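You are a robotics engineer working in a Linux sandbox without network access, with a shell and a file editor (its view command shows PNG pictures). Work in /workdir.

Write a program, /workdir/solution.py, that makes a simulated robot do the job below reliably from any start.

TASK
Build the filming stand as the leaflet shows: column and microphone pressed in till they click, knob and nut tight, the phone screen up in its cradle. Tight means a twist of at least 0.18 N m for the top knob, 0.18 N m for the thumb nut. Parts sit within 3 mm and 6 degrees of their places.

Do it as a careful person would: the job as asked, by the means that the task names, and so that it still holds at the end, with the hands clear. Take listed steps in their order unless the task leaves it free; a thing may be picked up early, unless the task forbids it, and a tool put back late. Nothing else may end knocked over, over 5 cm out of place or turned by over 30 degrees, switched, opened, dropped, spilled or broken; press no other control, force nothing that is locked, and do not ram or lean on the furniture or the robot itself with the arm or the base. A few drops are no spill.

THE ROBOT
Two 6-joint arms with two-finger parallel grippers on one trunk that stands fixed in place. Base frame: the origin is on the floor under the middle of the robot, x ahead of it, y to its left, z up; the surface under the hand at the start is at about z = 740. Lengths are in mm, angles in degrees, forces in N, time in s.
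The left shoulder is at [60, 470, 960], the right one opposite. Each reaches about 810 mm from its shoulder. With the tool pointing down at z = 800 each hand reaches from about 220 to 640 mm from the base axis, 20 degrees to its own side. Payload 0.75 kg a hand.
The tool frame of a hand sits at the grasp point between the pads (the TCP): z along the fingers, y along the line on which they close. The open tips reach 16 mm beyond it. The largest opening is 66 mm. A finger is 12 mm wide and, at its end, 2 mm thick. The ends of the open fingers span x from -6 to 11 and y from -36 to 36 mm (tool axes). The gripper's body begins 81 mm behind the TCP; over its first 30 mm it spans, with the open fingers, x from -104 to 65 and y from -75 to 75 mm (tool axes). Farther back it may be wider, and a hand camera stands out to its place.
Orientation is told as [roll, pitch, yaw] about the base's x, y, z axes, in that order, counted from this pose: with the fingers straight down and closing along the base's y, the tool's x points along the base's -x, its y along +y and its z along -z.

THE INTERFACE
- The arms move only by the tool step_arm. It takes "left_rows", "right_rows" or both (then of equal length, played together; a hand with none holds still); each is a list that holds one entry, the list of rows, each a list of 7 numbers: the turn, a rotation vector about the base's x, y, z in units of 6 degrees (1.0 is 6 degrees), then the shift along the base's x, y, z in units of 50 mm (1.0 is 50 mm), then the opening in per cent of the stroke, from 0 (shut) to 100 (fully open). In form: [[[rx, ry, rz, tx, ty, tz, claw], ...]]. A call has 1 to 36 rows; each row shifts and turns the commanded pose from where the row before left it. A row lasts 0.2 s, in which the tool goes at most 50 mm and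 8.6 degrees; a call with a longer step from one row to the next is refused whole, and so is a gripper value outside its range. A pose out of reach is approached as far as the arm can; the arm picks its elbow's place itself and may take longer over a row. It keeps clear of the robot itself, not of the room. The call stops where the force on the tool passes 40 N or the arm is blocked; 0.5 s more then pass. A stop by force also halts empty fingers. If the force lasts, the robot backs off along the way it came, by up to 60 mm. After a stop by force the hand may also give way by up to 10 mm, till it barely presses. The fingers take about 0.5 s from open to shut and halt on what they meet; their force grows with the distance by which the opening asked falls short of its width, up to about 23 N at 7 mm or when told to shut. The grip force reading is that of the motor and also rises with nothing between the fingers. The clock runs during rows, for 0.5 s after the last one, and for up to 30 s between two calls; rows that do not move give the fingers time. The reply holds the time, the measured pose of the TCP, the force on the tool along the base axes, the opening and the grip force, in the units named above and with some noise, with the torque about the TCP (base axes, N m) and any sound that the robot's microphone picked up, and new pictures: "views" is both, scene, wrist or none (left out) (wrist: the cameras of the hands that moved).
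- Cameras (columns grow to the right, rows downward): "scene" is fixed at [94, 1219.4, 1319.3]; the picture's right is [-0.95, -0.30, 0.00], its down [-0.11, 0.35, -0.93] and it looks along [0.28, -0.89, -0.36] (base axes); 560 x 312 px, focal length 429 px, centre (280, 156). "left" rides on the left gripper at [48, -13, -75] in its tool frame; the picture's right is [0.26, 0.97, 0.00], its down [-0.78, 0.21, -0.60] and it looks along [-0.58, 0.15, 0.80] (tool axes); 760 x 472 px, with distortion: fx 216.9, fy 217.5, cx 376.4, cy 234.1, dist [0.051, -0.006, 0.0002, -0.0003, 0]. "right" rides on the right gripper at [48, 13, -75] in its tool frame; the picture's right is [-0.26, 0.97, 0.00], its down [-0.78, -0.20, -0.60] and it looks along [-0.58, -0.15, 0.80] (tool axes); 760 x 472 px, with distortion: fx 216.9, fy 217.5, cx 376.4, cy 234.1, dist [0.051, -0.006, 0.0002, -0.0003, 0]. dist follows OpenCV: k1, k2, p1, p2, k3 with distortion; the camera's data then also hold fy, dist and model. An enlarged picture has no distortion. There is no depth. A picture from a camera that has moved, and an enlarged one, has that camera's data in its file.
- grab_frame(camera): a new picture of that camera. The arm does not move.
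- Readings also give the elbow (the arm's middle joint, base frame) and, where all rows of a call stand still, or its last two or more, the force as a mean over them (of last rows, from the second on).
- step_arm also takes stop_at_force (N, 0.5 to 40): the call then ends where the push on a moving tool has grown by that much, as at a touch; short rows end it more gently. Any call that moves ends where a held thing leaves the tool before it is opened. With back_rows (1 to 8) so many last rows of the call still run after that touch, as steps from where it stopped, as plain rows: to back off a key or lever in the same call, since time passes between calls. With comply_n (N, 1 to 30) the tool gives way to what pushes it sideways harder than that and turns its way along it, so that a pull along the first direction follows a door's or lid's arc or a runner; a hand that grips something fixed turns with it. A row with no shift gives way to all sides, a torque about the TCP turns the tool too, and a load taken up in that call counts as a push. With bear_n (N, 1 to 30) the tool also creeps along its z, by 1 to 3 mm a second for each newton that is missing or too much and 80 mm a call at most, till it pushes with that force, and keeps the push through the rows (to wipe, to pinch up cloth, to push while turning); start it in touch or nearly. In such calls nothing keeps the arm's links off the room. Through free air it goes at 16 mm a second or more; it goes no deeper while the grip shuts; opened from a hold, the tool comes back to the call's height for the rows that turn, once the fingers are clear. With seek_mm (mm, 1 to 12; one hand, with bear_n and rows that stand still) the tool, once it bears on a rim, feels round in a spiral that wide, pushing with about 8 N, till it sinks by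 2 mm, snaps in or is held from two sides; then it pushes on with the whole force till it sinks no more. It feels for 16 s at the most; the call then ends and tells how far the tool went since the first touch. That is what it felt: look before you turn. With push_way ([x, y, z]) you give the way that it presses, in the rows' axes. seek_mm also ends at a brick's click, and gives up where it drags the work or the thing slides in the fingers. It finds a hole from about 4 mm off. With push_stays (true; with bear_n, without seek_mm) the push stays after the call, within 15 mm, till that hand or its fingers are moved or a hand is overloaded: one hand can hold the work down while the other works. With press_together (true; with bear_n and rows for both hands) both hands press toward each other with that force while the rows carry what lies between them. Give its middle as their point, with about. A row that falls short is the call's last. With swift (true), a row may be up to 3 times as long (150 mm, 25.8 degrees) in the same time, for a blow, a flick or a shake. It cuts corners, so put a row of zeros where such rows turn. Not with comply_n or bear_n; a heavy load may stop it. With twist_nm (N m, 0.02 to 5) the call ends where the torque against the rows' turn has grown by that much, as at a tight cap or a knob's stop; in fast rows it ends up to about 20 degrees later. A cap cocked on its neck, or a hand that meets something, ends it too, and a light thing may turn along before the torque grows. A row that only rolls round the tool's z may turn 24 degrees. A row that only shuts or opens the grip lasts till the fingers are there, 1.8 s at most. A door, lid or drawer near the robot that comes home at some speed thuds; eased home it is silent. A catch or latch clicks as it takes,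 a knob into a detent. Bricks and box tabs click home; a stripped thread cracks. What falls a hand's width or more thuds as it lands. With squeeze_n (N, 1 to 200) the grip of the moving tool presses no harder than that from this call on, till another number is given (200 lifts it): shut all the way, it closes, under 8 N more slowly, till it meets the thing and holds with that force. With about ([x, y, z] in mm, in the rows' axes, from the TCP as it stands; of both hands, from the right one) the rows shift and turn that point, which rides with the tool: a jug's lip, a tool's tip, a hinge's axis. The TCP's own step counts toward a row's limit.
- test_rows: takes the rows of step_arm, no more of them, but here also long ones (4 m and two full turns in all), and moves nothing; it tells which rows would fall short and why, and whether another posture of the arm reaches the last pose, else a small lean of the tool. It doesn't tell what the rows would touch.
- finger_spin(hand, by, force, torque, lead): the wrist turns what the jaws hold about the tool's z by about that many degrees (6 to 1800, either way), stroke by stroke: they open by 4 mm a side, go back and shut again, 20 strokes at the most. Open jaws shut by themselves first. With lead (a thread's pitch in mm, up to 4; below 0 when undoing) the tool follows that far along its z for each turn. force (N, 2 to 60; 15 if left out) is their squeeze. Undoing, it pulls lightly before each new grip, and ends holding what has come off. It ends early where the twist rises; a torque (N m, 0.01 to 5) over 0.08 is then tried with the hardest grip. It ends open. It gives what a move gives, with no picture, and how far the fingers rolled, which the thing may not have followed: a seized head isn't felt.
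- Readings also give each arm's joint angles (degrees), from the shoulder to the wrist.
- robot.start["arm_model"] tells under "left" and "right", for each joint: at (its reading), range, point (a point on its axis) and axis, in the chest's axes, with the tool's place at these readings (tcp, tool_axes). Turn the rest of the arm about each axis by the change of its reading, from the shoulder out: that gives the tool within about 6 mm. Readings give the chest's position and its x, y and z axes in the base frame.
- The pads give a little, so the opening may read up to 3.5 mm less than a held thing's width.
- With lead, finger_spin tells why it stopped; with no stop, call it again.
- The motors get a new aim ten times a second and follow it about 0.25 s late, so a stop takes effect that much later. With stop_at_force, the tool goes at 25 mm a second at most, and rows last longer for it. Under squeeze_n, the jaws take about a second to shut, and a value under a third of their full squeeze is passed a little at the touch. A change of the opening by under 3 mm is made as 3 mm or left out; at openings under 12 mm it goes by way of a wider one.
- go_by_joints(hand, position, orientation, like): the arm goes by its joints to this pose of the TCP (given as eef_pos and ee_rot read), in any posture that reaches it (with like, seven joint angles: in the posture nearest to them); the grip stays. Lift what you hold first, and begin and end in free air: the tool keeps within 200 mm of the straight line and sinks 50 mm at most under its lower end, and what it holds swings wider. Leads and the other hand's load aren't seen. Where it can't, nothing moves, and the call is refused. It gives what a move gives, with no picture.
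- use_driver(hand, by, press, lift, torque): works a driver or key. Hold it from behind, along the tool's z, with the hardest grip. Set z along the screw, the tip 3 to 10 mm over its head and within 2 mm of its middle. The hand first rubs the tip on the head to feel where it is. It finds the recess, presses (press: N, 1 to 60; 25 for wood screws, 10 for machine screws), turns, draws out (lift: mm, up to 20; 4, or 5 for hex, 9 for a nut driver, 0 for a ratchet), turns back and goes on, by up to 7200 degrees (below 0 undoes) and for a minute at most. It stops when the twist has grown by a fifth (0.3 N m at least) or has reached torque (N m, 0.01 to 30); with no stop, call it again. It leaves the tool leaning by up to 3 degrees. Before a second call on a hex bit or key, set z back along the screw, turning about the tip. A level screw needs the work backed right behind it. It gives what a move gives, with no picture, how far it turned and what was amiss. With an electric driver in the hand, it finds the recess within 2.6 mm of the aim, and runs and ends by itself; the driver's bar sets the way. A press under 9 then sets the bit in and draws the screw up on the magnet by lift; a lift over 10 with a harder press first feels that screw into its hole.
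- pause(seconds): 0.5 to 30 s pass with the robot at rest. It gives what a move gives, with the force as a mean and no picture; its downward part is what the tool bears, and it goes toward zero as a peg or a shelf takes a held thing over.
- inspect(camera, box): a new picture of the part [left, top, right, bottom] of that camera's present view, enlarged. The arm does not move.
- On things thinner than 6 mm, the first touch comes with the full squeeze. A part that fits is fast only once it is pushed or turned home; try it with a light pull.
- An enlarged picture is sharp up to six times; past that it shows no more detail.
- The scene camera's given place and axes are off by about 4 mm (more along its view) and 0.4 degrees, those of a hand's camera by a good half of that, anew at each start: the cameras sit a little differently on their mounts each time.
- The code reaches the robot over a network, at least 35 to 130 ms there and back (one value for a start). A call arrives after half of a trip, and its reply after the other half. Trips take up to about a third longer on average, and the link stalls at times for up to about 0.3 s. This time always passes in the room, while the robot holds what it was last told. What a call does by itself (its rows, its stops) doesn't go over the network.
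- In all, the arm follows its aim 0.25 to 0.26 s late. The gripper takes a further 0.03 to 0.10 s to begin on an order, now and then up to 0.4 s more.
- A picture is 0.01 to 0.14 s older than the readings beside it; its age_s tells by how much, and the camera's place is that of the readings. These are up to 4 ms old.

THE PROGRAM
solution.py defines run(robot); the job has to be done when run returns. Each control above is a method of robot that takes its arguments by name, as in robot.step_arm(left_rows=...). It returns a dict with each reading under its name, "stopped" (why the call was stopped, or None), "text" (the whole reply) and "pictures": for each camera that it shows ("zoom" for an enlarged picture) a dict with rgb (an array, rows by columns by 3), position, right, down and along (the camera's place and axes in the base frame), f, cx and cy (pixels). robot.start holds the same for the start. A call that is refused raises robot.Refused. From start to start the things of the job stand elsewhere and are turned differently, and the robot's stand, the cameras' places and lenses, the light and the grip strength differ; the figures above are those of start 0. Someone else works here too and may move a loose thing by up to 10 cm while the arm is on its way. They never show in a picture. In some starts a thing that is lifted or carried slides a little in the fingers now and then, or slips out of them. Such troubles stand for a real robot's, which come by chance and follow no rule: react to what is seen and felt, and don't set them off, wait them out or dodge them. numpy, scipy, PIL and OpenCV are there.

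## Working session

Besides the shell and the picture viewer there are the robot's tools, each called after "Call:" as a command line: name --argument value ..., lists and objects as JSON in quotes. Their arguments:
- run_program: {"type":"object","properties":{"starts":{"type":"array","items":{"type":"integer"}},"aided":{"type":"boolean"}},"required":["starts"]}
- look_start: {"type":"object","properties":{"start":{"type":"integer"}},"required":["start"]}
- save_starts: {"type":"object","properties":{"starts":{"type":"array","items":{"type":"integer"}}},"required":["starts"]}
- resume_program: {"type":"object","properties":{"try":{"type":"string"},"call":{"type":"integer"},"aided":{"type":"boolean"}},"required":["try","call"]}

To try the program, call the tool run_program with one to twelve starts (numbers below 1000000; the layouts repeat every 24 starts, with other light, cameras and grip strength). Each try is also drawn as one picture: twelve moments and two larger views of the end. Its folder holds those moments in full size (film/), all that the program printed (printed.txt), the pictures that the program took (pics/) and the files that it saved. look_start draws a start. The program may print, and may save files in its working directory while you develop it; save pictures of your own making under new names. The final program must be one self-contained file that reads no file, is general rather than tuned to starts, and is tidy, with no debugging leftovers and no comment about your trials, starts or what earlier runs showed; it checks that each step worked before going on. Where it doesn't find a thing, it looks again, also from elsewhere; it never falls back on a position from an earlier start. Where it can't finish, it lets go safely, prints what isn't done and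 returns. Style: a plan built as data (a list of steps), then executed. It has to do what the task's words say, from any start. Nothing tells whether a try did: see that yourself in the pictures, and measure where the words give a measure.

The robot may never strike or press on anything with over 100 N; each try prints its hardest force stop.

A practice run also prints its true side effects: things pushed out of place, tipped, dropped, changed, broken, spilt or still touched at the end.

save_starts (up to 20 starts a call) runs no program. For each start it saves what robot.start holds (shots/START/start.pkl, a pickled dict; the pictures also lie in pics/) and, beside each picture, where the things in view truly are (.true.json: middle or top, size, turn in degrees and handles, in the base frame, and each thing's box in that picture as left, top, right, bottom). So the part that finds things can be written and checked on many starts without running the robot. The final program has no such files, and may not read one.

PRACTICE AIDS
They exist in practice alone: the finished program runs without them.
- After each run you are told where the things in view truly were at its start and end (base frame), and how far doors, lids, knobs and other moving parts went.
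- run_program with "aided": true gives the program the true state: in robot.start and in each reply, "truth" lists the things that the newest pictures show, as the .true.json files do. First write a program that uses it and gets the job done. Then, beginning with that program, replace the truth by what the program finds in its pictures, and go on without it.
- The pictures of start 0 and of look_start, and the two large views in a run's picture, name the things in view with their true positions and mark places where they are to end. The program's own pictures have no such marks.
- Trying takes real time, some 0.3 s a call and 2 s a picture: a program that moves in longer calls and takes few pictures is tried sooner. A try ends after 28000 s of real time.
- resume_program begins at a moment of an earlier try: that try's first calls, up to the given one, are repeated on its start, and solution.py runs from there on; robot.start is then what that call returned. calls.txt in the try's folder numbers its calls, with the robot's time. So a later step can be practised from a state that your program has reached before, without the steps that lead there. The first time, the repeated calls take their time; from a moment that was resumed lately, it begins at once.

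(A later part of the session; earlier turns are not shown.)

```bash
cd /workdir && cat src/e_arm.py src/f_mat.py src/g_room.py
```

```text
# ---------------------------------------------------------------------------
# One arm: its readings, its calibration, its camera and its soft joints
# ---------------------------------------------------------------------------
PINCH = np.array([3.6, 0.0, 11.0])


class Trouble(Exception):
    """Something did not go as planned; the step may be tried again."""


def camera_pose(picture):
    axes = np.array([picture["right"], picture["down"], picture["along"]]).T
    return pose(picture["position"], Rotation.from_matrix(axes).as_matrix())


def orientation(angles):
    return pose(R=Rotation.from_euler("xyz", angles, degrees=True).as_matrix()) @ DOWN


class Shot:
    """Pictures from one posture of an arm, with a camera of their own that stays when the arm goes on."""

    def __init__(self, arm, views):
        self.arm, self.q, self.views = arm, arm.q, views
        self.camera = Body("camera", None, arm.camera.world)
        blinders = [Body(b.name, b.shape, inv(self.camera.T) @ b.world, self.camera) for b in arm.blinders]
        for view in views:
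            view.camera, view.blinders = self.camera, blinders

    @cached_property
    def open(self):
        """A mask of the first view at a quarter of its size: 1 where the robot doesn't hide the table."""
        view = self.views[0]
        uv = np.stack(np.meshgrid(*(np.arange(0, n, 4) for n in view.size)), -1)
        hidden = view.hidden(view.ground(uv.reshape(-1, 2)), []).reshape(uv.shape[:2])
        return cv2.erode(np.float32(~hidden), None)

    def sees(self, point):
        view = self.views[0]
        return view.inside(view.project(point), 8) and not view.hidden(point[None], [])[0]


class Arm:
    STROKE = 66.0
    SCATTER = (0.04, 0.06, 0.07, 0.12, 0.09, 0.12)
    STIFFNESS = np.radians([70, 300, 260, 58, 45, 12])
    # Standard deviations of the calibration's unknowns: the shoulder's pose, the joints' zeros, the camera's mount
    DOUBT = np.array([25, 25, 4, 0.7, 0.7, 3, 1.5, 0.7, 0.7, 3, 1.5, 4, 2, 2, 2, 0.25, 0.25, 0.25])

    def __init__(self, robot, side, pair):
        self.robot, self.side, self.pair = robot, side, pair
        pair.append(self)
        self.sign = 1 if side == "right" else -1
        self.signs = np.array([self.sign, 1, 1, self.sign, 1, self.sign])
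        model, chest = robot.start["arm_model"][side], np.array(robot.start["chest position"])
        self.shoulder = pose(chest + model["point"][1])
        tool = pose(chest + model["tcp"], Rotation.from_matrix(np.array(model["tool_axes"]).T).as_matrix())
        self.told_mount = inv(tool) @ camera_pose(robot.start["pictures"][side])
        self.lens = View(robot.start["pictures"][side], None)
        self.hand = Body("hand", palm_shape(self.sign))
        self.camera = Body("camera", None, self.told_mount, self.hand)
        self.fingers = [Body("finger", finger_shape(s), parent=self.hand) for s in (-1, 1)]
        self.links = [Body("upper arm", UPPER_ARM_SHAPE), Body("forearm", FOREARM_SHAPE)]
        self.told_root, self.errors, self.fixes = self.shoulder, np.zeros(18), []
        self.root, self.trim = self.shoulder, np.eye(4)
        self.held, self.clicks = None, 0
        # For each joint: how far its aim must lie from where it is to be, as a middle and half a dead band
        self.lag = np.array([[0, -1.2, -0.5, 0, -0.2, 0], [0.15, 0.8, 0.45, 0.35, 0.3, 0.3]]).T
        self.lag_spread = np.array([np.diag([s, s / 2]) ** 2 for s in (0.08, 0.25, 0.25, 0.15, 0.15, 0.15)])
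        self.read(robot.start)
        self.aim, self.opening = self.q.copy(), self.width

    @property
    def other(self):
        return next(arm for arm in self.pair if arm is not self)

    @property
    def bodies(self):
        return [self.hand, *self.fingers, *self.links]

    @property
    def blinders(self):
        """The robot's bodies that may hide something from this arm's camera."""
        return self.fingers + self.other.bodies

    # Readings and calibration

    def read(self, reply):
        self.width, self.force = reply[self.side + "_width"], np.array(reply[self.side + "_contact_force"])
        self.q = np.delete(reply[self.side + "_joint angles"], 2) * self.signs
        self.refine(shifted(orientation(reply[self.side + "_ee_rot"]), reply[self.side + "_eef_pos"]), 0.1)

    def refine(self, tool, turn_noise):
        """Sharpens the joint readings by a reading of the tool's pose and moves the arm's bodies there."""
        J, weights = jacobian(self.q), 1 / np.array([0.07] * 3 + [turn_noise] * 3) ** 2
        miss = gap(self.shoulder @ tool_pose(self.q), tool)
        self.q = self.q + np.linalg.solve(J.T @ (J * weights[:, None]) + np.eye(6) / 0.2 ** 2, J.T @ (weights * miss))
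        self.update()

    def update(self):
        chain = self.frames(self.q)
        self.links[0].T, self.links[1].T, self.hand.T = chain[1], chain[2], chain[-1]
        for finger, s in zip(self.fingers, (-1, 1)):
            finger.T = pose(Y * s * self.width / 2)

    def frames(self, q):
        *joints, tool = frames(np.asarray(q) + self.errors[6:12])
        return [self.root @ T for T in joints + [tool @ self.trim]]

    def joints(self, T):
        """The readings at which the tool truly is at T."""
        return joints_for(inv(self.root) @ T @ inv(self.trim)) - self.errors[6:12]

    def movers(self, q, opening, load=None):
        """The arm's shapes with their poses in these postures; load is a shape with its pose in the hand."""
        chain = self.frames(np.atleast_2d(q))
        parts = [(self.hand.shape, np.eye(4))] + ([load] if load else [])
        parts += [(finger.shape, pose(Y * s * opening / 2)) for finger, s in zip(self.fingers, (-1, 1))]
        return [(shape, chain[-1] @ T) for shape, T in parts] + [(FOREARM_SHAPE, chain[2])]

    @property
    def load(self):
        return self.held and (self.held.shape, self.held.T)

    def camera_at(self, q, errors):
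        return nudged(self.told_root, errors[:6]) @ tool_pose(q + errors[6:12]) @ nudged(self.told_mount, errors[12:])

    def camera_slopes(self, q):
        here = self.camera_at(q, self.errors)
        return np.stack([gap(here, self.camera_at(q, self.errors + 0.01 * step)) * 100 for step in np.eye(18)], -1)

    def calibrate(self):
        """Finds the errors that explain where the camera was seen to be: fixes of readings, pose and covariance."""
        for _ in range(4):
            H = np.diag(1 / self.DOUBT ** 2)
            g = -H @ self.errors
            if self.fixes:
                q, seen, spread = map(np.array, zip(*self.fixes))
                weights = np.linalg.inv(spread + np.diag([0.3] * 3 + [0.08] * 3) ** 2)
                slopes, miss = self.camera_slopes(q), gap(self.camera_at(q, self.errors), seen)
                weights /= 1 + np.einsum("ni,nij,nj->n", miss, weights, miss)[:, None, None] / 100 * (_ > 1)
                H = H + np.einsum("nia,nij,njb->ab", slopes, weights, slopes)
                g = g + np.einsum("nia,nij,nj->a", slopes, weights, miss)
            self.errors = self.errors + np.linalg.solve(H, g)
        self.root, self.camera.T = nudged(self.told_root, self.errors[:6]), nudged(self.told_mount, self.errors[12:])
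        self.trim = np.eye(4)
        self.update()

    def keep_trim(self):
        """Takes the hand's pose, as a fit has left it, for true till the next long move."""
        self.trim = self.trim @ inv(self.frames(self.q)[-1]) @ self.hand.T

    # Pictures

    def picture(self, points=None):
        """The camera's whole view, or an enlarged one of these points."""
        if points is None:
            picture = self.robot.grab_frame(camera=self.side)["pictures"][self.side]
        else:
            size = self.lens.size
            uv = self.lens.pixels(apply(inv(self.camera.world), points)).clip(0, size)
            half = size / 2 * np.clip((np.ptp(uv, axis=0) / size).max() + 0.03, 1 / 6, 0.95)
            middle = ((uv.min(0) + uv.max(0)) / 2).clip(half, size - half)
            box = [int(v) for v in (*(middle - half), *(middle + half))]
            picture = self.robot.inspect(camera=self.side, box=box)["pictures"]["zoom"]
        self.refine(camera_pose(picture) @ inv(self.told_mount), 0.02)
        view = View(picture, self.camera)
        view.blinders = self.blinders
        return view

    # Motion

    def call(self, method, **arguments):
        reply = getattr(self.robot, method)(**arguments)
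        for arm in self.pair:
            arm.read(reply)
        self.clicks += len(re.findall("snap|click", "".join(re.findall("heard:.*", reply["text"]))))
        return reply

    def sync(self):
        """In free air: gives the arm an aim that is known exactly, a little over where it is."""
        aim = self.q + self.lag[:, 0] - (0, 3, 0, 0, 0, 0)
        T = self.shoulder @ tool_pose(aim)
        angles = Rotation.from_matrix((T @ DOWN)[:3, :3]).as_euler("xyz", degrees=True)
        with suppress(self.robot.Refused):
            reply = self.call("go_by_joints", hand=self.side, position=T[:3, 3].tolist(), orientation=angles.tolist(),
                              like=np.insert(aim * self.signs, 2, 0).tolist())
            self.aim = self.q.copy() if reply["stopped"] else aim

    def send(self, aims, openings=None, **options):
        """Plays these joint aims, a row each."""
        poses = tool_pose(np.vstack([self.aim, aims]))
        openings = np.broadcast_to(self.opening if openings is None else openings, len(poses) - 1)
        rows = []
        for step, opening in zip(gap(poses[:-1], poses[1:]), openings):
            n = int(max(norm(step[:3]) / 48, norm(step[3:]) / 8.3)) + 1
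            rows += [[*(step[3:] / 6 / n).tolist(), *(step[:3] / 50 / n).tolist(),
                      float(np.clip(100 * opening / self.STROKE, 0, 100))]] * n
        self.opening = float(openings[-1])
        for start in range(0, len(rows), 36):
            reply = self.call("step_arm", **{self.side + "_rows": [rows[start:start + 36]]}, **options)
            if reply["stopped"]:
                self.aim = self.q.copy()
                raise Trouble(f"the {self.side} arm was stopped ({reply['stopped']})")
        self.aim = np.array(aims[-1])

    def aims_along(self, path):
        """The aims that draw the joints through these postures, and the way each joint goes last."""
        ways = np.clip(np.diff(np.vstack([self.q, path]), axis=0) / 0.04, -1, 1)
        return path + self.lag[:, 0] + ways * self.lag[:, 1], ways[-1]

    def follow(self, path, free=True):
        """Goes through these postures, a row each. In free air the lag that is left is learnt."""
        start = self.q
        aims, way = self.aims_along(path)
        self.send(np.vstack([aims, aims[-1]]))
        for j in range(6) if free else ():
            spread, row = self.lag_spread[j], np.array([1, way[j]])
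            spread += np.diag([0.03, 0.015]) ** 2 * (1 + min(norm(self.q[1:3] - start[1:3]), 30))
            surprise = self.aim[j] - self.q[j] - row @ self.lag[j]
            if abs(way[j]) == 1 and abs(surprise) < 1.5:
                gain = spread @ row / (row @ spread @ row + self.SCATTER[j] ** 2)
                self.lag[j] += gain * surprise
                self.lag[j, 1] = max(self.lag[j, 1], 0.05)
                spread -= np.outer(gain, row @ spread)

    def line(self, goal, pace):
        """Postures on the straight way to a pose, at so many millimetres a row."""
        step = gap(self.hand.T, goal)
        return self.joints(between(self.hand.T, goal, int(max(norm(step[:3]) / pace, norm(step[3:]) / 5)) + 1))

    def glide(self, goal, pace=12.0, free=True):
        path = self.line(goal, pace)
        if leeway(path).min() < -4:
            raise Trouble(f"the {self.side} arm can't reach that far")
        self.follow(path, free)

    def settle(self, goal, tolerance, tries, way=Z):
        """Comes to a pose afresh from that way till the tool lies within the tolerance across it; returns the miss."""
        q = self.joints(goal)
        run_up = self.joints(shifted(goal, 5 * way)) - q
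        run_up = np.where(run_up < 0, -1, 1) * np.maximum(np.abs(run_up), (0.12, 0.15, 0.15, 0.3, 0.3, 0.3))
        if leeway(np.array([q, q + run_up])).min() < -4:
            raise Trouble(f"the {self.side} arm can't reach that far")
        for _ in range(tries):
            self.follow(q + np.outer((1, 1, 0.5, 0), run_up))
            miss = apply(self.hand.T, PINCH) - apply(goal, PINCH)
            note("  try", miss, self.q - q, np.sign(run_up), q.round())
            if norm(np.cross(miss, way)) < tolerance and abs(miss @ way) < 0.8:
                break
        return miss

    def push(self, q, force=0 * Z, torque=0 * Z):
        """How far beyond a posture the aim must lie for the fingertips to exert this force and torque."""
        J, R = jacobian(q + self.errors[6:12]), self.root[:3, :3]
        torque = torque + np.cross(self.hand.T[:3, :3] @ PINCH / 1000, force)
        return (np.degrees(J[:3].T @ (force @ R)) / 1000 + J[3:].T @ (torque @ R)) / self.STIFFNESS

    def grip(self, opening):
        self.send([self.aim], opening)
# ---------------------------------------------------------------------------
# Finding the mat, which gives the world its frame and the arms their calibration
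# ---------------------------------------------------------------------------
MAT_OUTLINE, MAT_GRID = Body("mat", mat_shape(False)), Body("mat", mat_shape(True))


def tones(rgb):
    """Brightness, blueness and redness, as logarithms."""
    r, g, b = np.moveaxis(np.log(np.asarray(rgb, np.float32) + 12), -1, 0)
    return np.stack([(r + g + b) / 3, b - r, (r + b) / 2 - g], -1)


def blue_and_wood(view):
    """Which pixels have the colour of the mat, and which that of the table."""
    light, blue, red = np.moveaxis(tones(cv2.GaussianBlur(view.rgb, (0, 0), 1)), -1, 0)
    least = np.interp(view.rgb.max(2), (215, 250), (0.22, 0.06))
    plain = (np.abs(blue) < 1.0) & (np.abs(red) < 0.14) & (light > 3.9)
    return plain & (blue > least), plain & (blue < -least)


def align_with_mat(views, slopes, spread):
    """The unknowns that lay the views' blue pixels on the mat and their wood beside it, and how well they do.

    slopes: for each view, how its camera moves with the unknowns; spread: their covariance."""
    sights, factor = [], np.linalg.cholesky(spread)
    for view, slope in zip(views, slopes):
        uv = np.stack(np.meshgrid(*(np.arange(2, n, 6) for n in view.size)), -1).reshape(-1, 2)
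        blue, wood = (mask[uv[:, 1], uv[:, 0]] for mask in blue_and_wood(view))
        keep = (np.abs(view.ground(uv)[:, :2]) < MAT_HALF + 120).all(1) & (blue | wood)
        sights.append((view.camera.place, view.rays(uv)[keep], blue[keep], slope @ factor))

    def chances(x, softness):
        result = []
        for eye, rays, blue, slope in sights:
            step = slope @ x
            turned, eye = rays @ turn(step[3:]).T, eye + step[:3]
            beyond = np.abs(eye[:2] - turned[:, :2] * (eye[2] / np.minimum(turned[:, 2:], -0.02))) - MAT_HALF
            result.append(0.5 + np.where(blue, -0.47, 0.47) * np.tanh(np.maximum(*beyond.T) / softness))
        return np.concatenate(result)

    x = np.zeros(len(spread))
    for softness in (20, 7, 3):
        x = minimize(lambda x: x @ x / 2 - 0.2 * np.log(chances(x, softness)).sum(), x, method="BFGS",
                     options={"gtol": 0.1, "maxiter": 30}).x
    blue = np.concatenate([sight[2] for sight in sights])
    return factor @ x, float((chances(x, 3)[blue] > 0.5).sum() / (blue.sum() + 30))


def mat_in(picture):
    """The mat's pose in the robot's frame, roughly; None if the picture doesn't show it."""
    view = View(picture, Body("camera", None, camera_pose(picture)))
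    grid = np.stack(np.meshgrid(np.arange(150, 900, 5), np.arange(-800, 800, 5), [MAT_HEIGHT]), -1)[:, :, 0]
    uv = view.project(grid)
    blue = view.sample(blue_and_wood(view)[0].astype(np.float32), uv)
    score = cv2.blur(np.where(view.inside(uv), blue - 0.1, 0), (60, 160), borderType=cv2.BORDER_CONSTANT)
    mat = pose(grid[np.unravel_index(score.argmax(), score.shape)])
    view.camera.T = inv(mat) @ camera_pose(picture)
    lever = np.vstack([np.radians(np.cross(Z, view.camera.place))[:, None], Z[:, None]])
    step, share = align_with_mat([view], [np.eye(6)], np.diag([30, 40, 2, 0.15, 0.15, 0.15]) ** 2 + 9 * lever @ lever.T)
    seen = camera_pose(picture) @ inv(nudged(view.camera.T, step))
    return pose((*seen[:2, 3], MAT_HEIGHT), spin(2, yaw_of(seen))) if share > 0.4 else None


def calibrate_on_mat(arm, shots):
    """Calibrates an arm by the mat's edges and grid; returns how many of its shots agree with the result."""
    for shot in shots:
        shot.camera.T = arm.camera_at(shot.q, arm.errors)
    arm.errors = arm.errors + align_with_mat([shot.views[0] for shot in shots],
                                             [arm.camera_slopes(shot.q) for shot in shots], np.diag(arm.DOUBT ** 2))[0]
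    for radii in ((8, 5, 3, 2, 1), (4, 2, 1)):
        arm.fixes = []
        for shot in shots:
            shot.camera.T = arm.camera_at(shot.q, arm.errors)
            share = fit(shot.views, [MAT_GRID], {shot.camera: [5] * 3 + [1] * 3}, [], radii)[MAT_GRID][0]
            if share > 0.1:
                arm.fixes.append((shot.q, shot.camera.T, 4 * shot.camera.doubt))
        arm.calibrate()
    return sum(norm(gap(arm.camera_at(q, arm.errors), T)[:3]) < 2 for q, T, _ in arm.fixes)
# ---------------------------------------------------------------------------
# The room: what stands where, and ways through it
# ---------------------------------------------------------------------------
def cheapest(costs, surcharge, slack=0.0, most=None):
    """The index of the least cost plus surcharge(index), which is dear to reckon; None if all are infinite.

    One that is within slack of the least will do, and so will the best of the most likely ones."""
    least, choice = np.inf, None
    for i in np.argsort(costs)[:most]:
        if not costs[i] + slack < least:
            break
        total = costs[i] + surcharge(i)
        if total < least:
            least, choice = total, i
    return choice


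def crowding(room, least, ample, price):
    """The cost of so little room: nothing where it is ample, the price at the least, infinite below that."""
    return np.where(room >= least, price * ((ample - np.minimum(room, ample)) / (ample - least)) ** 2, np.inf)


def strain(q):
    """The cost of a posture: infinite out of reach, and rising near the joints' limits."""
    room = np.minimum(q - JOINT_LOW, JOINT_HIGH - q) / (10, 10, 14, 40, 16, 25)
    return np.where(leeway(q) > 0, 20 * (np.maximum(1 - room, 0) ** 2).sum(-1), np.inf)


def travel_length(a, b):
    """About how many millimetres the hand's parts go from one posture to another."""
    return np.linalg.norm((a - b) * (8, 8, 7, 4, 4, 3), axis=-1)


class Room:
    # Ways out of a tight place: so far up, toward the shoulder and back along the tool
    LIFTS = ((0, 0, 0), (40, 0, 0), (10, 0, 50), (90, 20, 0), (70, 20, 70), (160, 60, 0), (140, 40, 90), (250, 130, 0),
             (320, 240, 0))

    def __init__(self, arms):
        self.arms = arms
        self.table, self.leaflet = Body("table", TABLE_SHAPE), Body("leaflet", LEAFLET_SHAPE)
        self.stand = Body("stand", STAND_SHAPE)
        self.things, self.built = [Body("unseen", UNSEEN_SHAPE)], []

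    def locate_stand(self):
        right, left = sorted(self.arms, key=lambda arm: -arm.sign)
        across = left.root[:3, 3] - right.root[:3, 3]
        T = spin(2, np.degrees(np.arctan2(-across[0], across[1])))
        self.stand.T = shifted(T, right.root[:3, 3] - apply(T, right.shoulder[:3, 3]))

    @property
    def standing(self):
        return [body for body in self.things if all(body is not arm.held for arm in self.arms)]

    def obstacles(self, but=None):
        return [self.table, self.leaflet, self.stand] + [body for body in self.standing if body is not but]

    def raised(self, arm, q, height, pull, back):
        """The posture with the tool drawn back, higher and nearer to the shoulder, or nearer still if it must be."""
        T = arm.frames(q)[-1] @ pose(-back * Z)
        inward = unit((arm.root[:3, 3] - T[:3, 3]) * (1, 1, 0))
        options = arm.joints(shifted(T, height * Z + np.outer(pull + np.arange(0, 300, 10), inward)))
        options = options[options[:, 2] > min(q[2], JOINT_LOW[2] + 6) - 1]
        if height == 0 or not len(options):
            return q
        lifted = np.clip(options[0], JOINT_LOW, JOINT_HIGH)
        if np.abs(lifted - q)[[3, 5]].max() > 60:
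            lifted[3:] = q[3:]
        return lifted

    def route(self, arm, goal, opening):
        """Postures from the arm's own to the goal, lifted at either end as far as need be, and the room in each."""
        obstacles = self.obstacles() + arm.other.bodies + [arm.other.held] * bool(arm.other.held)
        ends = [[self.raised(arm, q, *lift) for lift in self.LIFTS] for q in (arm.q, goal)]
        routes = [np.array([arm.q, a, b, goal]) for a in ends[0] for b in ends[1]]
        known = {}

        def leg(a, b):
            key = (a.tobytes(), b.tobytes())
            if key not in known:
                path = np.linspace(a, b, int(travel_length(a, b) / 22) + 2)
                known[key] = path, clearance(arm.movers(path, opening, arm.load), obstacles, 30)
            return known[key]

        least = min(8, leg(arm.q, arm.q)[1][0], leg(goal, goal)[1][0]) - 1.5

        def danger(i):
            total = 0
            for a, b in zip(routes[i], routes[i][1:]):
                room = leg(a, b)[1][1:]
                if room.min() < least:
                    return np.inf
                total += 0.25 * ((30 - room) ** 2).sum()
            return total

        choice = cheapest([travel_length(r[1:], r[:-1]).sum() for r in routes], danger)
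        if choice is None:
            raise Trouble(f"there is no free way for the {arm.side} arm")
        legs = [leg(a, b) for a, b in zip(routes[choice], routes[choice][1:])]
        return np.vstack([path for path, _ in legs]), np.concatenate([room for _, room in legs])

    def travel(self, arm, goal, opening=None):
        """Takes the arm to a posture: swiftly where there is room, slowly near things and at both ends."""
        opening = arm.opening if opening is None else opening
        path, room = self.route(arm, goal, arm.width if arm.held else max(opening, arm.width))
        lengths = travel_length(path[1:], path[:-1]) + 1e-3
        gone = np.concatenate([[0], np.cumsum(lengths)])
        pace = np.minimum(np.interp(room, (8, 30), (16, 55)), 16 + 0.4 * np.minimum(gone, gone[-1] - gone))
        clock = np.concatenate([[0], np.cumsum(lengths / np.minimum(pace[1:], pace[:-1]))])
        ticks = np.linspace(0, clock[-1], int(clock[-1]) + 2)[1:]
        arm.opening = opening
        arm.follow(np.stack([np.interp(ticks, clock, joint) for joint in path.T], 1))

    def vantage(self, arm, points, hiders, keep_off=(), across=None, ranges=(170, 230, 300, 380)):
        """A posture in which the arm's camera sees the points well, from across that direction if one is given.

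        keep_off: shapes with their poses, which the arm must leave room for."""
        middle, mount = points.mean(0), arm.camera.T
        turns = aimed(*np.meshgrid(np.arange(0, 360, 15), np.arange(-15, 76, 15))).reshape(-1, 4, 4)
        turns = np.vstack([turns, turns @ spin(2, 180)])
        marks = [apply(mount, unit((0, -rise, 1)) * distance) for rise in (0.3, 0.65) for distance in ranges]
        q = np.vstack([arm.q] + [arm.joints(shifted(turns, middle - apply(turns, mark))) for mark in marks])
        q = q[leeway(q) > 0]
        cameras = arm.frames(q)[-1] @ mount
        sights, local = middle - cameras[:, :3, 3], apply(inv(cameras), middle)
        distances, slant = np.linalg.norm(sights, axis=1), unit(sights)
        costs = strain(q) + np.abs(distances - ranges[0]) / 7 + np.minimum(travel_length(q, arm.q) / 50, 12)
        costs += np.where(unit(local) @ unit((0, -0.45, 1)) > 0.93, 0, np.inf) + 10 * (np.abs(q - arm.q).max(1) > 0)
        if across is None:
            costs += 80 * (1 + slant[:, 2])
        else:
            costs += 50 * (unit(slant[:, :2]) @ across[:2]) ** 2 + 60 * (slant[:, 2] + 0.55) ** 2
        obstacles = self.obstacles() + arm.other.bodies
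        others = [Body("", shape, T) for shape, poses in keep_off for T in poses]

        def surcharge(i):
            unseen = hidden_from(cameras[i, :3, 3], points, hiders + arm.other.bodies).mean()
            movers = arm.movers(q[i], Arm.STROKE)
            cost = 150 * unseen + crowding(clearance(movers, obstacles, 35), 15, 35, 30)[0]
            return cost + crowding(clearance(movers, others, 50), 25, 50, 30)[0] if np.isfinite(cost) else cost

        i = cheapest(costs, surcharge, 8, 500)
        return None if i is None else q[i]
```

```bash
cd /workdir && cat src/h_search.py src/i_grasp.py
```

```text
# ---------------------------------------------------------------------------
# Finding parts
# ---------------------------------------------------------------------------
# Each paint's tones against those of the mat: means, then standard deviations
PAINTS = {
    "mat": ((-0.1, 0.0, 0.0), (0.4, 0.08, 0.03)), "wood": ((-0.1, -0.68, -0.03), (0.4, 0.15, 0.035)),
    "pale": ((0.15, -0.3, 0.02), (0.22, 0.08, 0.03)), "dark": ((-0.75, -0.23, 0.04), (0.33, 0.11, 0.03)),
    "orange": ((-0.25, -1.15, 0.03), (0.3, 0.3, 0.06)), "brass": ((-0.25, -0.95, -0.2), (0.3, 0.28, 0.07)),
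    "red": ((-0.55, -1.0, 0.4), (0.35, 0.35, 0.16)),
}


def paints_in(view):
    """For each pixel, the chance of each paint."""
    if view.paints is None:
        tone, blue = tones(cv2.GaussianBlur(view.rgb, (0, 0), 0.8)), blue_and_wood(view)[0]
        tone -= np.median(tone[blue], 0) if blue.sum() > 2000 else np.float32((5.2, 0.32, -0.02))
        odds = np.stack([(1 + (((tone - np.float32(mean)) / np.float32(spread)) ** 2).sum(-1) / 8) ** -5.5
                         for mean, spread in PAINTS.values()], -1)
        view.paints = odds / (odds.sum(-1, keepdims=True) + 0.003)
    return view.paints


def paint_at(kind, points):
    layers = KINDS[kind][0]
    return np.array([list(PAINTS).index(name) for name in layers])[np.searchsorted(list(layers.values()), points[:, 2])]


def ground_at(points, base=None):
    """The height of what a thing would rest on there."""
    height = np.interp((np.abs(points[..., :2]) - MAT_HALF).max(-1), (0, 25), (0, TABLE_LEVEL))
    if base is None:
        return height
    return np.where(np.abs((points[..., :2] - base.place[:2]) @ base.world[:2, :2]).max(-1) < 84, 11.7, height)


def resting(kind, tilts):
    """The pose in which a part so tilted lies on level ground with its middle over the origin."""
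    T, shape = spin(0, tilts[0]) @ spin(1, tilts[1]), SHAPES[kind]
    return shifted(T, -np.append(apply(T, shape.middle)[:2], apply(T, shape.hull)[:, 2].min()))


def leaning(body):
    """Poses in which the body would lean over the mat's edge, if it lies on that."""
    middle = apply(body.world, body.shape.middle)
    beyond = np.abs(middle[:2]) - MAT_HALF
    if abs(beyond.max()) > body.shape.radius + 3 or body.shape.radius > 50:
        return []
    outward = np.sign(middle) * (X, Y)[beyond.argmax()]
    return [pose(middle - Z, turn(np.cross(Z, outward) * angle)) @ pose(-middle) @ body.world for angle in (12, 25, 40)]


def paint_share(body, views, hiders):
    """How well the body's paints agree with the views."""
    skin, agreement = apply(body.world, body.shape.skin), [[0.0]]
    for view in views:
        shown = view.inside(view.project(skin)) & ~view.hidden(skin, [body] + hiders)
        if shown.any():
            chances = view.sample(paints_in(view), view.project(skin[shown])[None])[0]
            agreement.append(chances[np.arange(len(chances)), paint_at(body.name, body.shape.skin[shown])])
    return float(np.concatenate(agreement).mean())


def thinned(count, most):
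    return np.linspace(0, count - 1, min(count, most)).astype(int)


class Search:
    """Finds parts in shots: first on plans of the edges and paints that the views agree on, then by a fit."""
    CELL, LAYER = 2.5, 4.0

    def __init__(self, shots, known):
        self.shots, self.known, self.layers = shots, known, {}
        self.base = next((body for body in known if body.name == "base"), None)
        self.grid = np.stack(np.meshgrid(np.arange(-230, 320, self.CELL), np.arange(-600, 600, self.CELL),
                                         indexing="ij"), -1)
        self.ground = ground_at(self.grid, self.base)

    def layer(self, index):
        """At a height over the ground: the edges' direction (its angle doubled), then the chance of each paint."""
        if index not in self.layers:
            points = np.dstack([self.grid, self.ground + index * self.LAYER])
            total, weights = 0, 0.02
            for shot in self.shots:
                view, ray = shot.views[0], shot.camera.place - points
                uv, square = view.project(points), (ray ** 2).sum(-1)
                weight = np.minimum(300 * ray[..., 2].clip(0) / square, 1) ** 3 * view.inside(uv)
                weight = weight.astype(np.float32) * view.sample(shot.open, uv / 4)
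                plan = view.sample(view.level(1), uv)
                gx, gy = (cv2.Sobel(plan, -1, *order) / 4 for order in ((0, 1), (1, 0)))
                xx, yy, xy = (gx * gx).mean(-1), (gy * gy).mean(-1), (gx * gy).mean(-1)
                edges = np.dstack([xx - yy, 2 * xy]) / (xx + yy + 0.1 ** 2)[..., None]
                total = total + weight[..., None] * np.dstack([edges, view.sample(paints_in(view), uv)])
                weights = weights + weight
            self.layers[index] = np.moveaxis(total / weights[..., None], -1, 0).copy()
        return self.layers[index]

    def guesses(self, kind, T, count):
        """The likeliest poses for a part that rests like T, with their scores."""
        shape, back = SHAPES[kind], inv(T)
        eyes = apply(back, circle(450, 1000, n=6))
        points, tangents, kinds = shape.outline(apply(back, 1000 * Z))
        tangents = tangents @ T[:3, :3].T
        shown = np.mean([~shape.hides(points, eye, -0.35) for eye in eyes], 0) > 0.7
        chosen = np.flatnonzero(shown & (np.abs(tangents[:, 2]) < 0.4) & (kinds == STEP))
        chosen = chosen[thinned(len(chosen), 70)]
        faces = shape.skin[np.all([~shape.hides(shape.skin, eye, -0.35) for eye in eyes], 0)]
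        faces = faces[np.argsort(-cKDTree(points).query(faces)[0].clip(0, 4), kind="stable")[:len(faces) // 2]]
        faces = faces[thinned(len(faces), 20)]
        marks, paints = apply(T, np.vstack([points[chosen], faces])), paint_at(kind, faces)
        layers = [self.layer(index) for index in np.round(marks[:, 2] / self.LAYER).astype(int)]
        tinted = np.mean([layer[2 + paint] for layer, paint in zip(layers[len(chosen):], paints)], 0)
        size = int(shape.radius / self.CELL)
        cells = np.argwhere(cv2.blur(tinted, (size, size)) > 0.06)
        flat, width = cells @ (tinted.shape[1], 1), tinted.shape[1]
        period = KINDS[kind][1] if tilt_of(T) < 5 else 360
        bearings, found = np.degrees(np.arctan2(tangents[chosen, 1], tangents[chosen, 0])), []
        for yaw in np.linspace(0, period, max(1, int(period * shape.radius / 250)), endpoint=False):
            offsets = np.round(apply(spin(2, yaw), marks)[:, :2] / self.CELL).astype(int) @ (width, 1)
            edge, tint = np.zeros((2, len(cells)), np.float32)
            for layer, offset, angle in zip(layers, offsets, np.radians(2 * (bearings + yaw))):
                for channel, factor in enumerate((np.cos(angle), np.sin(angle))):
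                    edge -= np.float32(factor) * layer[channel].take(flat + offset, mode="clip")
            for layer, offset, paint in zip(layers[len(chosen):], offsets[len(chosen):], paints):
                tint += layer[2 + paint].take(flat + offset, mode="clip")
            score = (edge / len(chosen)).clip(0) * (0.15 + tint / len(faces))
            found += [(score[i], *cells[i], yaw) for i in np.argsort(-score)[:150]]
        kept = []
        for score, i, j, yaw in sorted(found, reverse=True):
            if all(np.hypot(i - a, j - b) > 4 or abs(wrap(yaw - c, period or 1)) > 25 for _, a, b, c in kept):
                kept.append((score, i, j, yaw))
                if len(kept) == count:
                    break
        return [(score, shifted(spin(2, yaw), (*self.grid[i, j], self.ground[i, j])) @ T) for score, i, j, yaw in kept]

    def overlaps(self, body):
        core = body.shape.middle + 0.7 * (body.shape.skin - body.shape.middle)
        points = apply(body.world, core)
        return any((other.shape.distance(apply(inv(other.world), points), 1) < -1).mean() > 0.25
                   for other in self.known if not other.name.endswith("rest"))

    def rate(self, body):
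        """Fits the body to the nearest shots; returns its merit there."""
        middle = apply(body.world, body.shape.middle)
        shots = [shot for shot in self.shots if shot.sees(middle)]
        shots = sorted(shots, key=lambda shot: norm(shot.camera.place - middle))[:5]
        views = [next((v for v in shot.views[::-1] if v.inside(v.project(middle), 15)), shot.views[0]) for shot in shots]
        share, count = fit(views, [body], {body: (4, 4, 3, 4, 4, 4)}, self.known, (6, 4, 2, 1))[body]
        return share * count / (count + 15) * min(1, paint_share(body, views, self.known) / 0.3)

    def find(self, kind):
        """The thing of this kind that shows best, or None."""
        usual, *others = [resting(kind, tilts) for tilts in KINDS[kind][2]]
        stands = [body.world @ pose(4 * Z) for body in self.known if body.name == kind + " rest"]
        rated = []

        def best_of(poses, count):
            bodies = [body for body in (Body(kind, SHAPES[kind], T) for T in poses) if not self.overlaps(body)]
            rated.extend((self.rate(body), body) for body in bodies[:count])
            return max(rated, key=lambda entry: entry[0], default=(0, None))

        for rests in ([usual] + [shifted(usual, 11.4 * Z)] * (kind == "phone"), others):
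            guesses = sorted((guess for T in rests for guess in self.guesses(kind, T, 12)), key=lambda guess: -guess[0])
            merit, body = best_of(stands + [T for _, T in guesses], 4 + len(stands))
            if body and merit < 0.7:
                merit, body = best_of(leaning(body), 9)
            if merit > 0.55:
                break
        return body if merit > 0.4 else None
# ---------------------------------------------------------------------------
# Choosing how to hold a part
# ---------------------------------------------------------------------------
# Where a part may be pinched: the point, the line of closing, the part's width there, and a cost
BITES = {
    "column": [((0, 0, z), X, 20.1, abs(z - 95) / 3) for z in (78, 95, 112)],
    "microphone": [((0, 0, 56), X, 22.6, 0), ((0, 0, 32), X, 13.7, 6)],
    "short spacer": [((0, 0, z), X, 29.6, abs(z - 30) / 3) for z in (18, 30, 43)],
    "long spacer": [((0, 0, z), X, 29.6, abs(z - 38) / 4) for z in (22, 38, 52, 64)],
    "yoke": [((0, y, 9), X, 34, abs(y) / 2.5) for y in (0, -20, 20, -40, 40, -58, 58)]
    + [((-25, y, 9), Y, 41.8, 90) for y in (-96, 96)],
    "boom": [((x, 0, 9), Y, 31.6, abs(x + 5) / 2.5) for x in (-60, -40, -20, 0, 20)],
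    "washer": [((0, 0, z), X, 30, 5 * (z - 6.5)) for z in (6.5, 7.5, 8.5)],
    "weight": [((0, 0, z), X, 42, 4 * (z - 7)) for z in (7, 9, 11)],
    "knob": [((0, 0, z), X, 31.4, 2 * (z - 10)) for z in (10, 14)],
    "nut": [((0, 0, z), X, 25.5, 3 * (z - 10)) for z in (10, 13)],
    "lamp": [((0, 0, 38.5), X, 34, 0)],
    "cradle": [((0, y, z), X, 57.4, abs(y) / 2 + 4 * (z - 6)) for y in (0, -14, 14) for z in (6, 8)],
    "phone": [((0, y, z), X, 55.2, abs(y) / 2 + 4 * (z - 6.5)) for y in (0, -14, 14) for z in (6.5, 8.5)],
}
PRESSES = {
    "column": [((0, 0, 46), X, 20.1, 0)],
    "microphone": [((0, 6, 85), X, 0, 0)],
}
# Where on a built part another may be set down for a while, and how large that may be
LEDGES = {
    "base": ([(x, y, 11.7) for x in (-58, -30, 0) for y in (-55, -25, 0, 25, 55)], 130),
    "yoke": ([(0, y, 15.6) for y in (-96, -55, 55, 96)], 25),
    "boom": ([(x, 0, 15.6) for x in (-48,)], 25),
}
BACK_OFF, LIFT = 45.0, 40.0
HAND_HULL = np.vstack([palm_shape(1).hull, palm_shape(-1).hull, finger_shape(1).hull, finger_shape(-1).hull])


def lowest_of_hand(tools):
    return (tools[..., 2, :3] @ HAND_HULL.T).min(-1) + tools[..., 2, 3]


class Grasps:
    """All the grasps of a kind of part: the tool's poses in the part's frame, the widths and the costs."""

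    def __init__(self, kind, pressing=False):
        period, bites = KINDS[kind][1], (PRESSES if pressing else BITES)[kind]
        self.symmetries = spin(2, np.arange(0, 360, period or 10))
        leans = np.arange(0 if period in (0, 90) else -175, 180, 5 if period == 0 else 10)
        leans = np.arange(60, 81, 5) if pressing and period == 0 else np.union1d(leans, [0])
        tools = (spin(1, -leans)[:, None] @ DOWN @ spin(2, [0, 180])).reshape(-1, 4, 4) @ pose(-PINCH)
        self.poses = np.vstack([pose(point) @ spin(2, 90 * axis[0]) @ tools for point, axis, _, _ in bites])
        self.widths, self.costs = (np.repeat([bite[i] for bite in bites], len(tools)) for i in (2, 3))
        part = [Body(kind, SHAPES[kind])]
        fingers = [(finger_shape(s), self.poses @ shifted(np.eye(4), np.outer(self.widths / 2 * s, Y))) for s in (-1, 1)]
        free = (clearance([(palm_shape(s), self.poses) for s in (-1, 1)], part, 3) > 0) & (clearance(fingers, part, 1) > -0.8)
        self.widths, self.costs = self.widths[free], self.costs[free]
        self.turned = self.symmetries @ self.poses[free, None]


grasps_of = cache(Grasps)


@dataclass
class Hold:
    """One way of holding a part at one place: the tool's pose in the part's frame, and how it comes and goes."""
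    arm: Arm
    part: Body
    grasp: np.ndarray
    width: float
    opening: float
    way: np.ndarray
    postures: np.ndarray
    drop: float
    cost: float


class Holds:
    """The ways in which an arm can hold a part at a pose, carry it so high from there, and let go of it.

    drop: how far over the pose the part is let go; twist: how far the hand must be able to turn it there."""

    def __init__(self, room, arm, part, P, height, drop=0.0, twist=0.0, grasps=None):
        self.arm, self.grasps, self.drop, self.known = arm, grasps or grasps_of(part.name), drop, {}
        self.part, self.obstacles = Body(part.name, part.shape, P), room.obstacles(part)
        self.firm = [b for b in self.obstacles if b is room.table or b in room.built or b.name.endswith("rest")]
        self.tools = shifted(P, drop * Z) @ self.grasps.turned
        moves = [pose(Z * rise) for rise in np.linspace(0, height - drop, int((height - drop) / 30) + 2)]
        moves = [P @ spin(2, -twist) @ inv(P)] * (twist > 0) + moves
        self.q = arm.joints(np.array(moves)[:, None, None] @ self.tools)
        smooth = np.abs(np.diff(self.q, axis=0)).max((0, 3)) < 45 + 2 * twist
        above = lowest_of_hand(self.tools) > ground_at(P[:3, 3]) - 7
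        self.bounds = np.where(smooth & above, strain(self.q).max(0) + 20 * (drop > 0), np.inf)

    def danger(self, q, opening):
        """The cost of what the arm comes near in these postures. Fingers may all but touch what is firm."""
        palm, *fingers, forearm = self.arm.movers(q, opening)
        loose = [body for body in self.obstacles if body not in self.firm]
        room = np.minimum(clearance([palm, forearm], self.obstacles, 12), clearance(fingers, loose, 12))
        return crowding(room, 1, 12, 60) + crowding(clearance(fingers, self.firm, 4), 0.6, 4, 15)

    def best(self, g):
        """The best hold with this grasp, or None."""
        if g not in self.known:
            holds, costs = {}, self.bounds[g].copy()
            able = np.isfinite(costs)
            if able.any():
                costs[able] += self.danger(self.q[0, g, able], self.grasps.widths[g])

            def surcharge(s):
                holds[s] = self.hold(g, s)
                return holds[s].cost - costs[s] if holds[s] else np.inf

            self.known[g] = holds.get(cheapest(costs, surcharge, 12))
        return self.known[g]

    def hold(self, g, s):
        arm, tool, width, q = self.arm, self.tools[g, s], self.grasps.widths[g], self.q[:, g, s]
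        cost = self.bounds[g, s] + self.danger(q, width).max()
        back, up = -tool[:3, 2], Z - tool[:3, 1] * tool[2, 1]
        ways = ((unit(up + back), 0), (unit(up), 1), (back, 2)) if np.isfinite(cost) else ()
        options = [(way, min(width + spare, Arm.STROKE), price + extra)
                   for way, price in ways for spare, extra in ((20, 0), (10, 10))]
        paths = [arm.joints(shifted(tool, np.outer((0, 7, 15, 28, BACK_OFF), way))) for way, _, _ in options]
        bounds, dangers = [option[2] + strain(path).max() / 2 for option, path in zip(options, paths)], {}

        def surcharge(i):
            room = clearance(arm.movers(paths[i], options[i][1]), [self.part], 12)
            dangers[i] = np.inf if room.min() < 1 else self.danger(paths[i], options[i][1]).max() + 2 * (12 - room[-1])
            return dangers[i]

        i = cheapest(bounds, surcharge, 12)
        if i is None:
            return None
        return Hold(arm, self.part, self.grasps.turned[g, s], width, options[i][1], options[i][0],
                    np.vstack([q, paths[i]]), self.drop, cost + bounds[i] + dangers[i])

    @cached_property
    def costs(self):
        """For each grasp, the cost of its best hold."""
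        holds = [self.best(g) for g in range(len(self.bounds))]
        return self.grasps.costs + [hold.cost if hold else np.inf for hold in holds]


def best_carry(*places):
    """The cost of the cheapest grasp that holds at all of these places, and its holds."""
    grasps = places[0].grasps
    bounds = grasps.costs + sum(place.bounds.min(1) for place in places)

    def total(g):
        if any(place.best(g) is None for place in places):
            return np.inf
        return grasps.costs[g] + sum(place.best(g).cost for place in places)

    g = cheapest(bounds, lambda g: total(g) - bounds[g], 25)
    return (np.inf, None) if g is None else (total(g), [place.best(g) for place in places])


def spots_for(room, part):
    """Poses in which the part could be set down for a while, and for each whether it lies on a ledge."""
    shape, (_, period, rests) = part.shape, KINDS[part.name]
    rest = resting(part.name, rests[0])
    yaws = np.arange(0, period, 15) if period and rests[0] == (0, 0) else np.arange(0, 360, 360 if rests[0] == (0, 0) else 20)
    grid = np.stack(np.meshgrid(np.arange(-150, 121, 30), np.arange(-600, 601, 40), [0]), -1).reshape(-1, 3)
    beyond = (np.abs(grid[:, :2]) - MAT_HALF).max(1)
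    places = list(grid[beyond < -max(14, shape.radius / 3)])
    places += list(grid[(beyond > shape.radius + 5) & (grid[:, 0] > shape.radius - 190)] + Z * TABLE_LEVEL)
    on_ground = len(places)
    for body in room.built:
        points, most = LEDGES.get(body.name, ([], 0))
        places += [apply(body.world, point) for point in points if shape.radius < most]
    spots = shifted(spin(2, yaws) @ rest, np.array(places)[:, None])
    ledge = np.repeat(np.arange(len(places)) >= on_ground, len(yaws))
    spots = spots.reshape(-1, 4, 4)
    free = clearance([(shape, shifted(spots, 14 * Z))], room.obstacles(part), 13) > 12
    return spots[free], ledge[free]


def best_detour(part, picks, seats, now, then):
    """The cost of the cheapest way to a seat with a new grip at a spot between, and the holds of its first leg.

    now and then: the room as it is, and as it will be for the second leg."""
    spots, ledge = spots_for(then, part)
    free = clearance([(part.shape, shifted(spots, 14 * Z))], now.obstacles(part), 13) > 12
    spots, ledge = spots[free & (~ledge | (now is then))], ledge[free & (~ledge | (now is then))]
    grasps, rest = picks[0].grasps, resting(part.name, KINDS[part.name][2][0])
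    turned = grasps.turned[:, ::1 + len(grasps.symmetries) // 13]
    above = lowest_of_hand(rest @ turned) > 0

    def bounds(holds):
        result = np.full(len(spots), np.inf)
        for g in np.flatnonzero(np.isfinite(holds.costs)):
            for chosen, tools in ((ledge, turned[g]), (~ledge, turned[g, above[g]])):
                if chosen.any() and len(tools):
                    costs = holds.costs[g] + strain(holds.arm.joints(spots[chosen, None] @ tools)).min(1)
                    result[chosen] = np.minimum(result[chosen], costs)
        return result

    first, second = (np.array([bounds(holds) for holds in ends]) for ends in (picks, seats))
    neighbours = [body for body in then.obstacles(part)[1:] if body.name != "base"]
    room = clearance([(part.shape, spots)], neighbours, 70)
    extra = np.where(ledge, 30, 0.4 * (70 - room)) + np.linalg.norm(spots[:, :3, 3] - part.place, axis=1) / 40
    costs, legs = first.min(0) + second.min(0) + extra, {}

    def surcharge(i):
        total = extra[i]
        for ends, bound, room in ((seats, second, then), (picks, first, now)):
            end = ends[bound[:, i].argmin()]
            cost, legs[i] = best_carry(end, Holds(room, end.arm, part, spots[i], LIFT))
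            total += cost
            if legs[i] is None:
                break
        legs[i] = total, legs[i]
        return total - costs[i]

    i = cheapest(costs, surcharge, 70, 150)
    return (np.inf, None) if i is None else legs[i]
```

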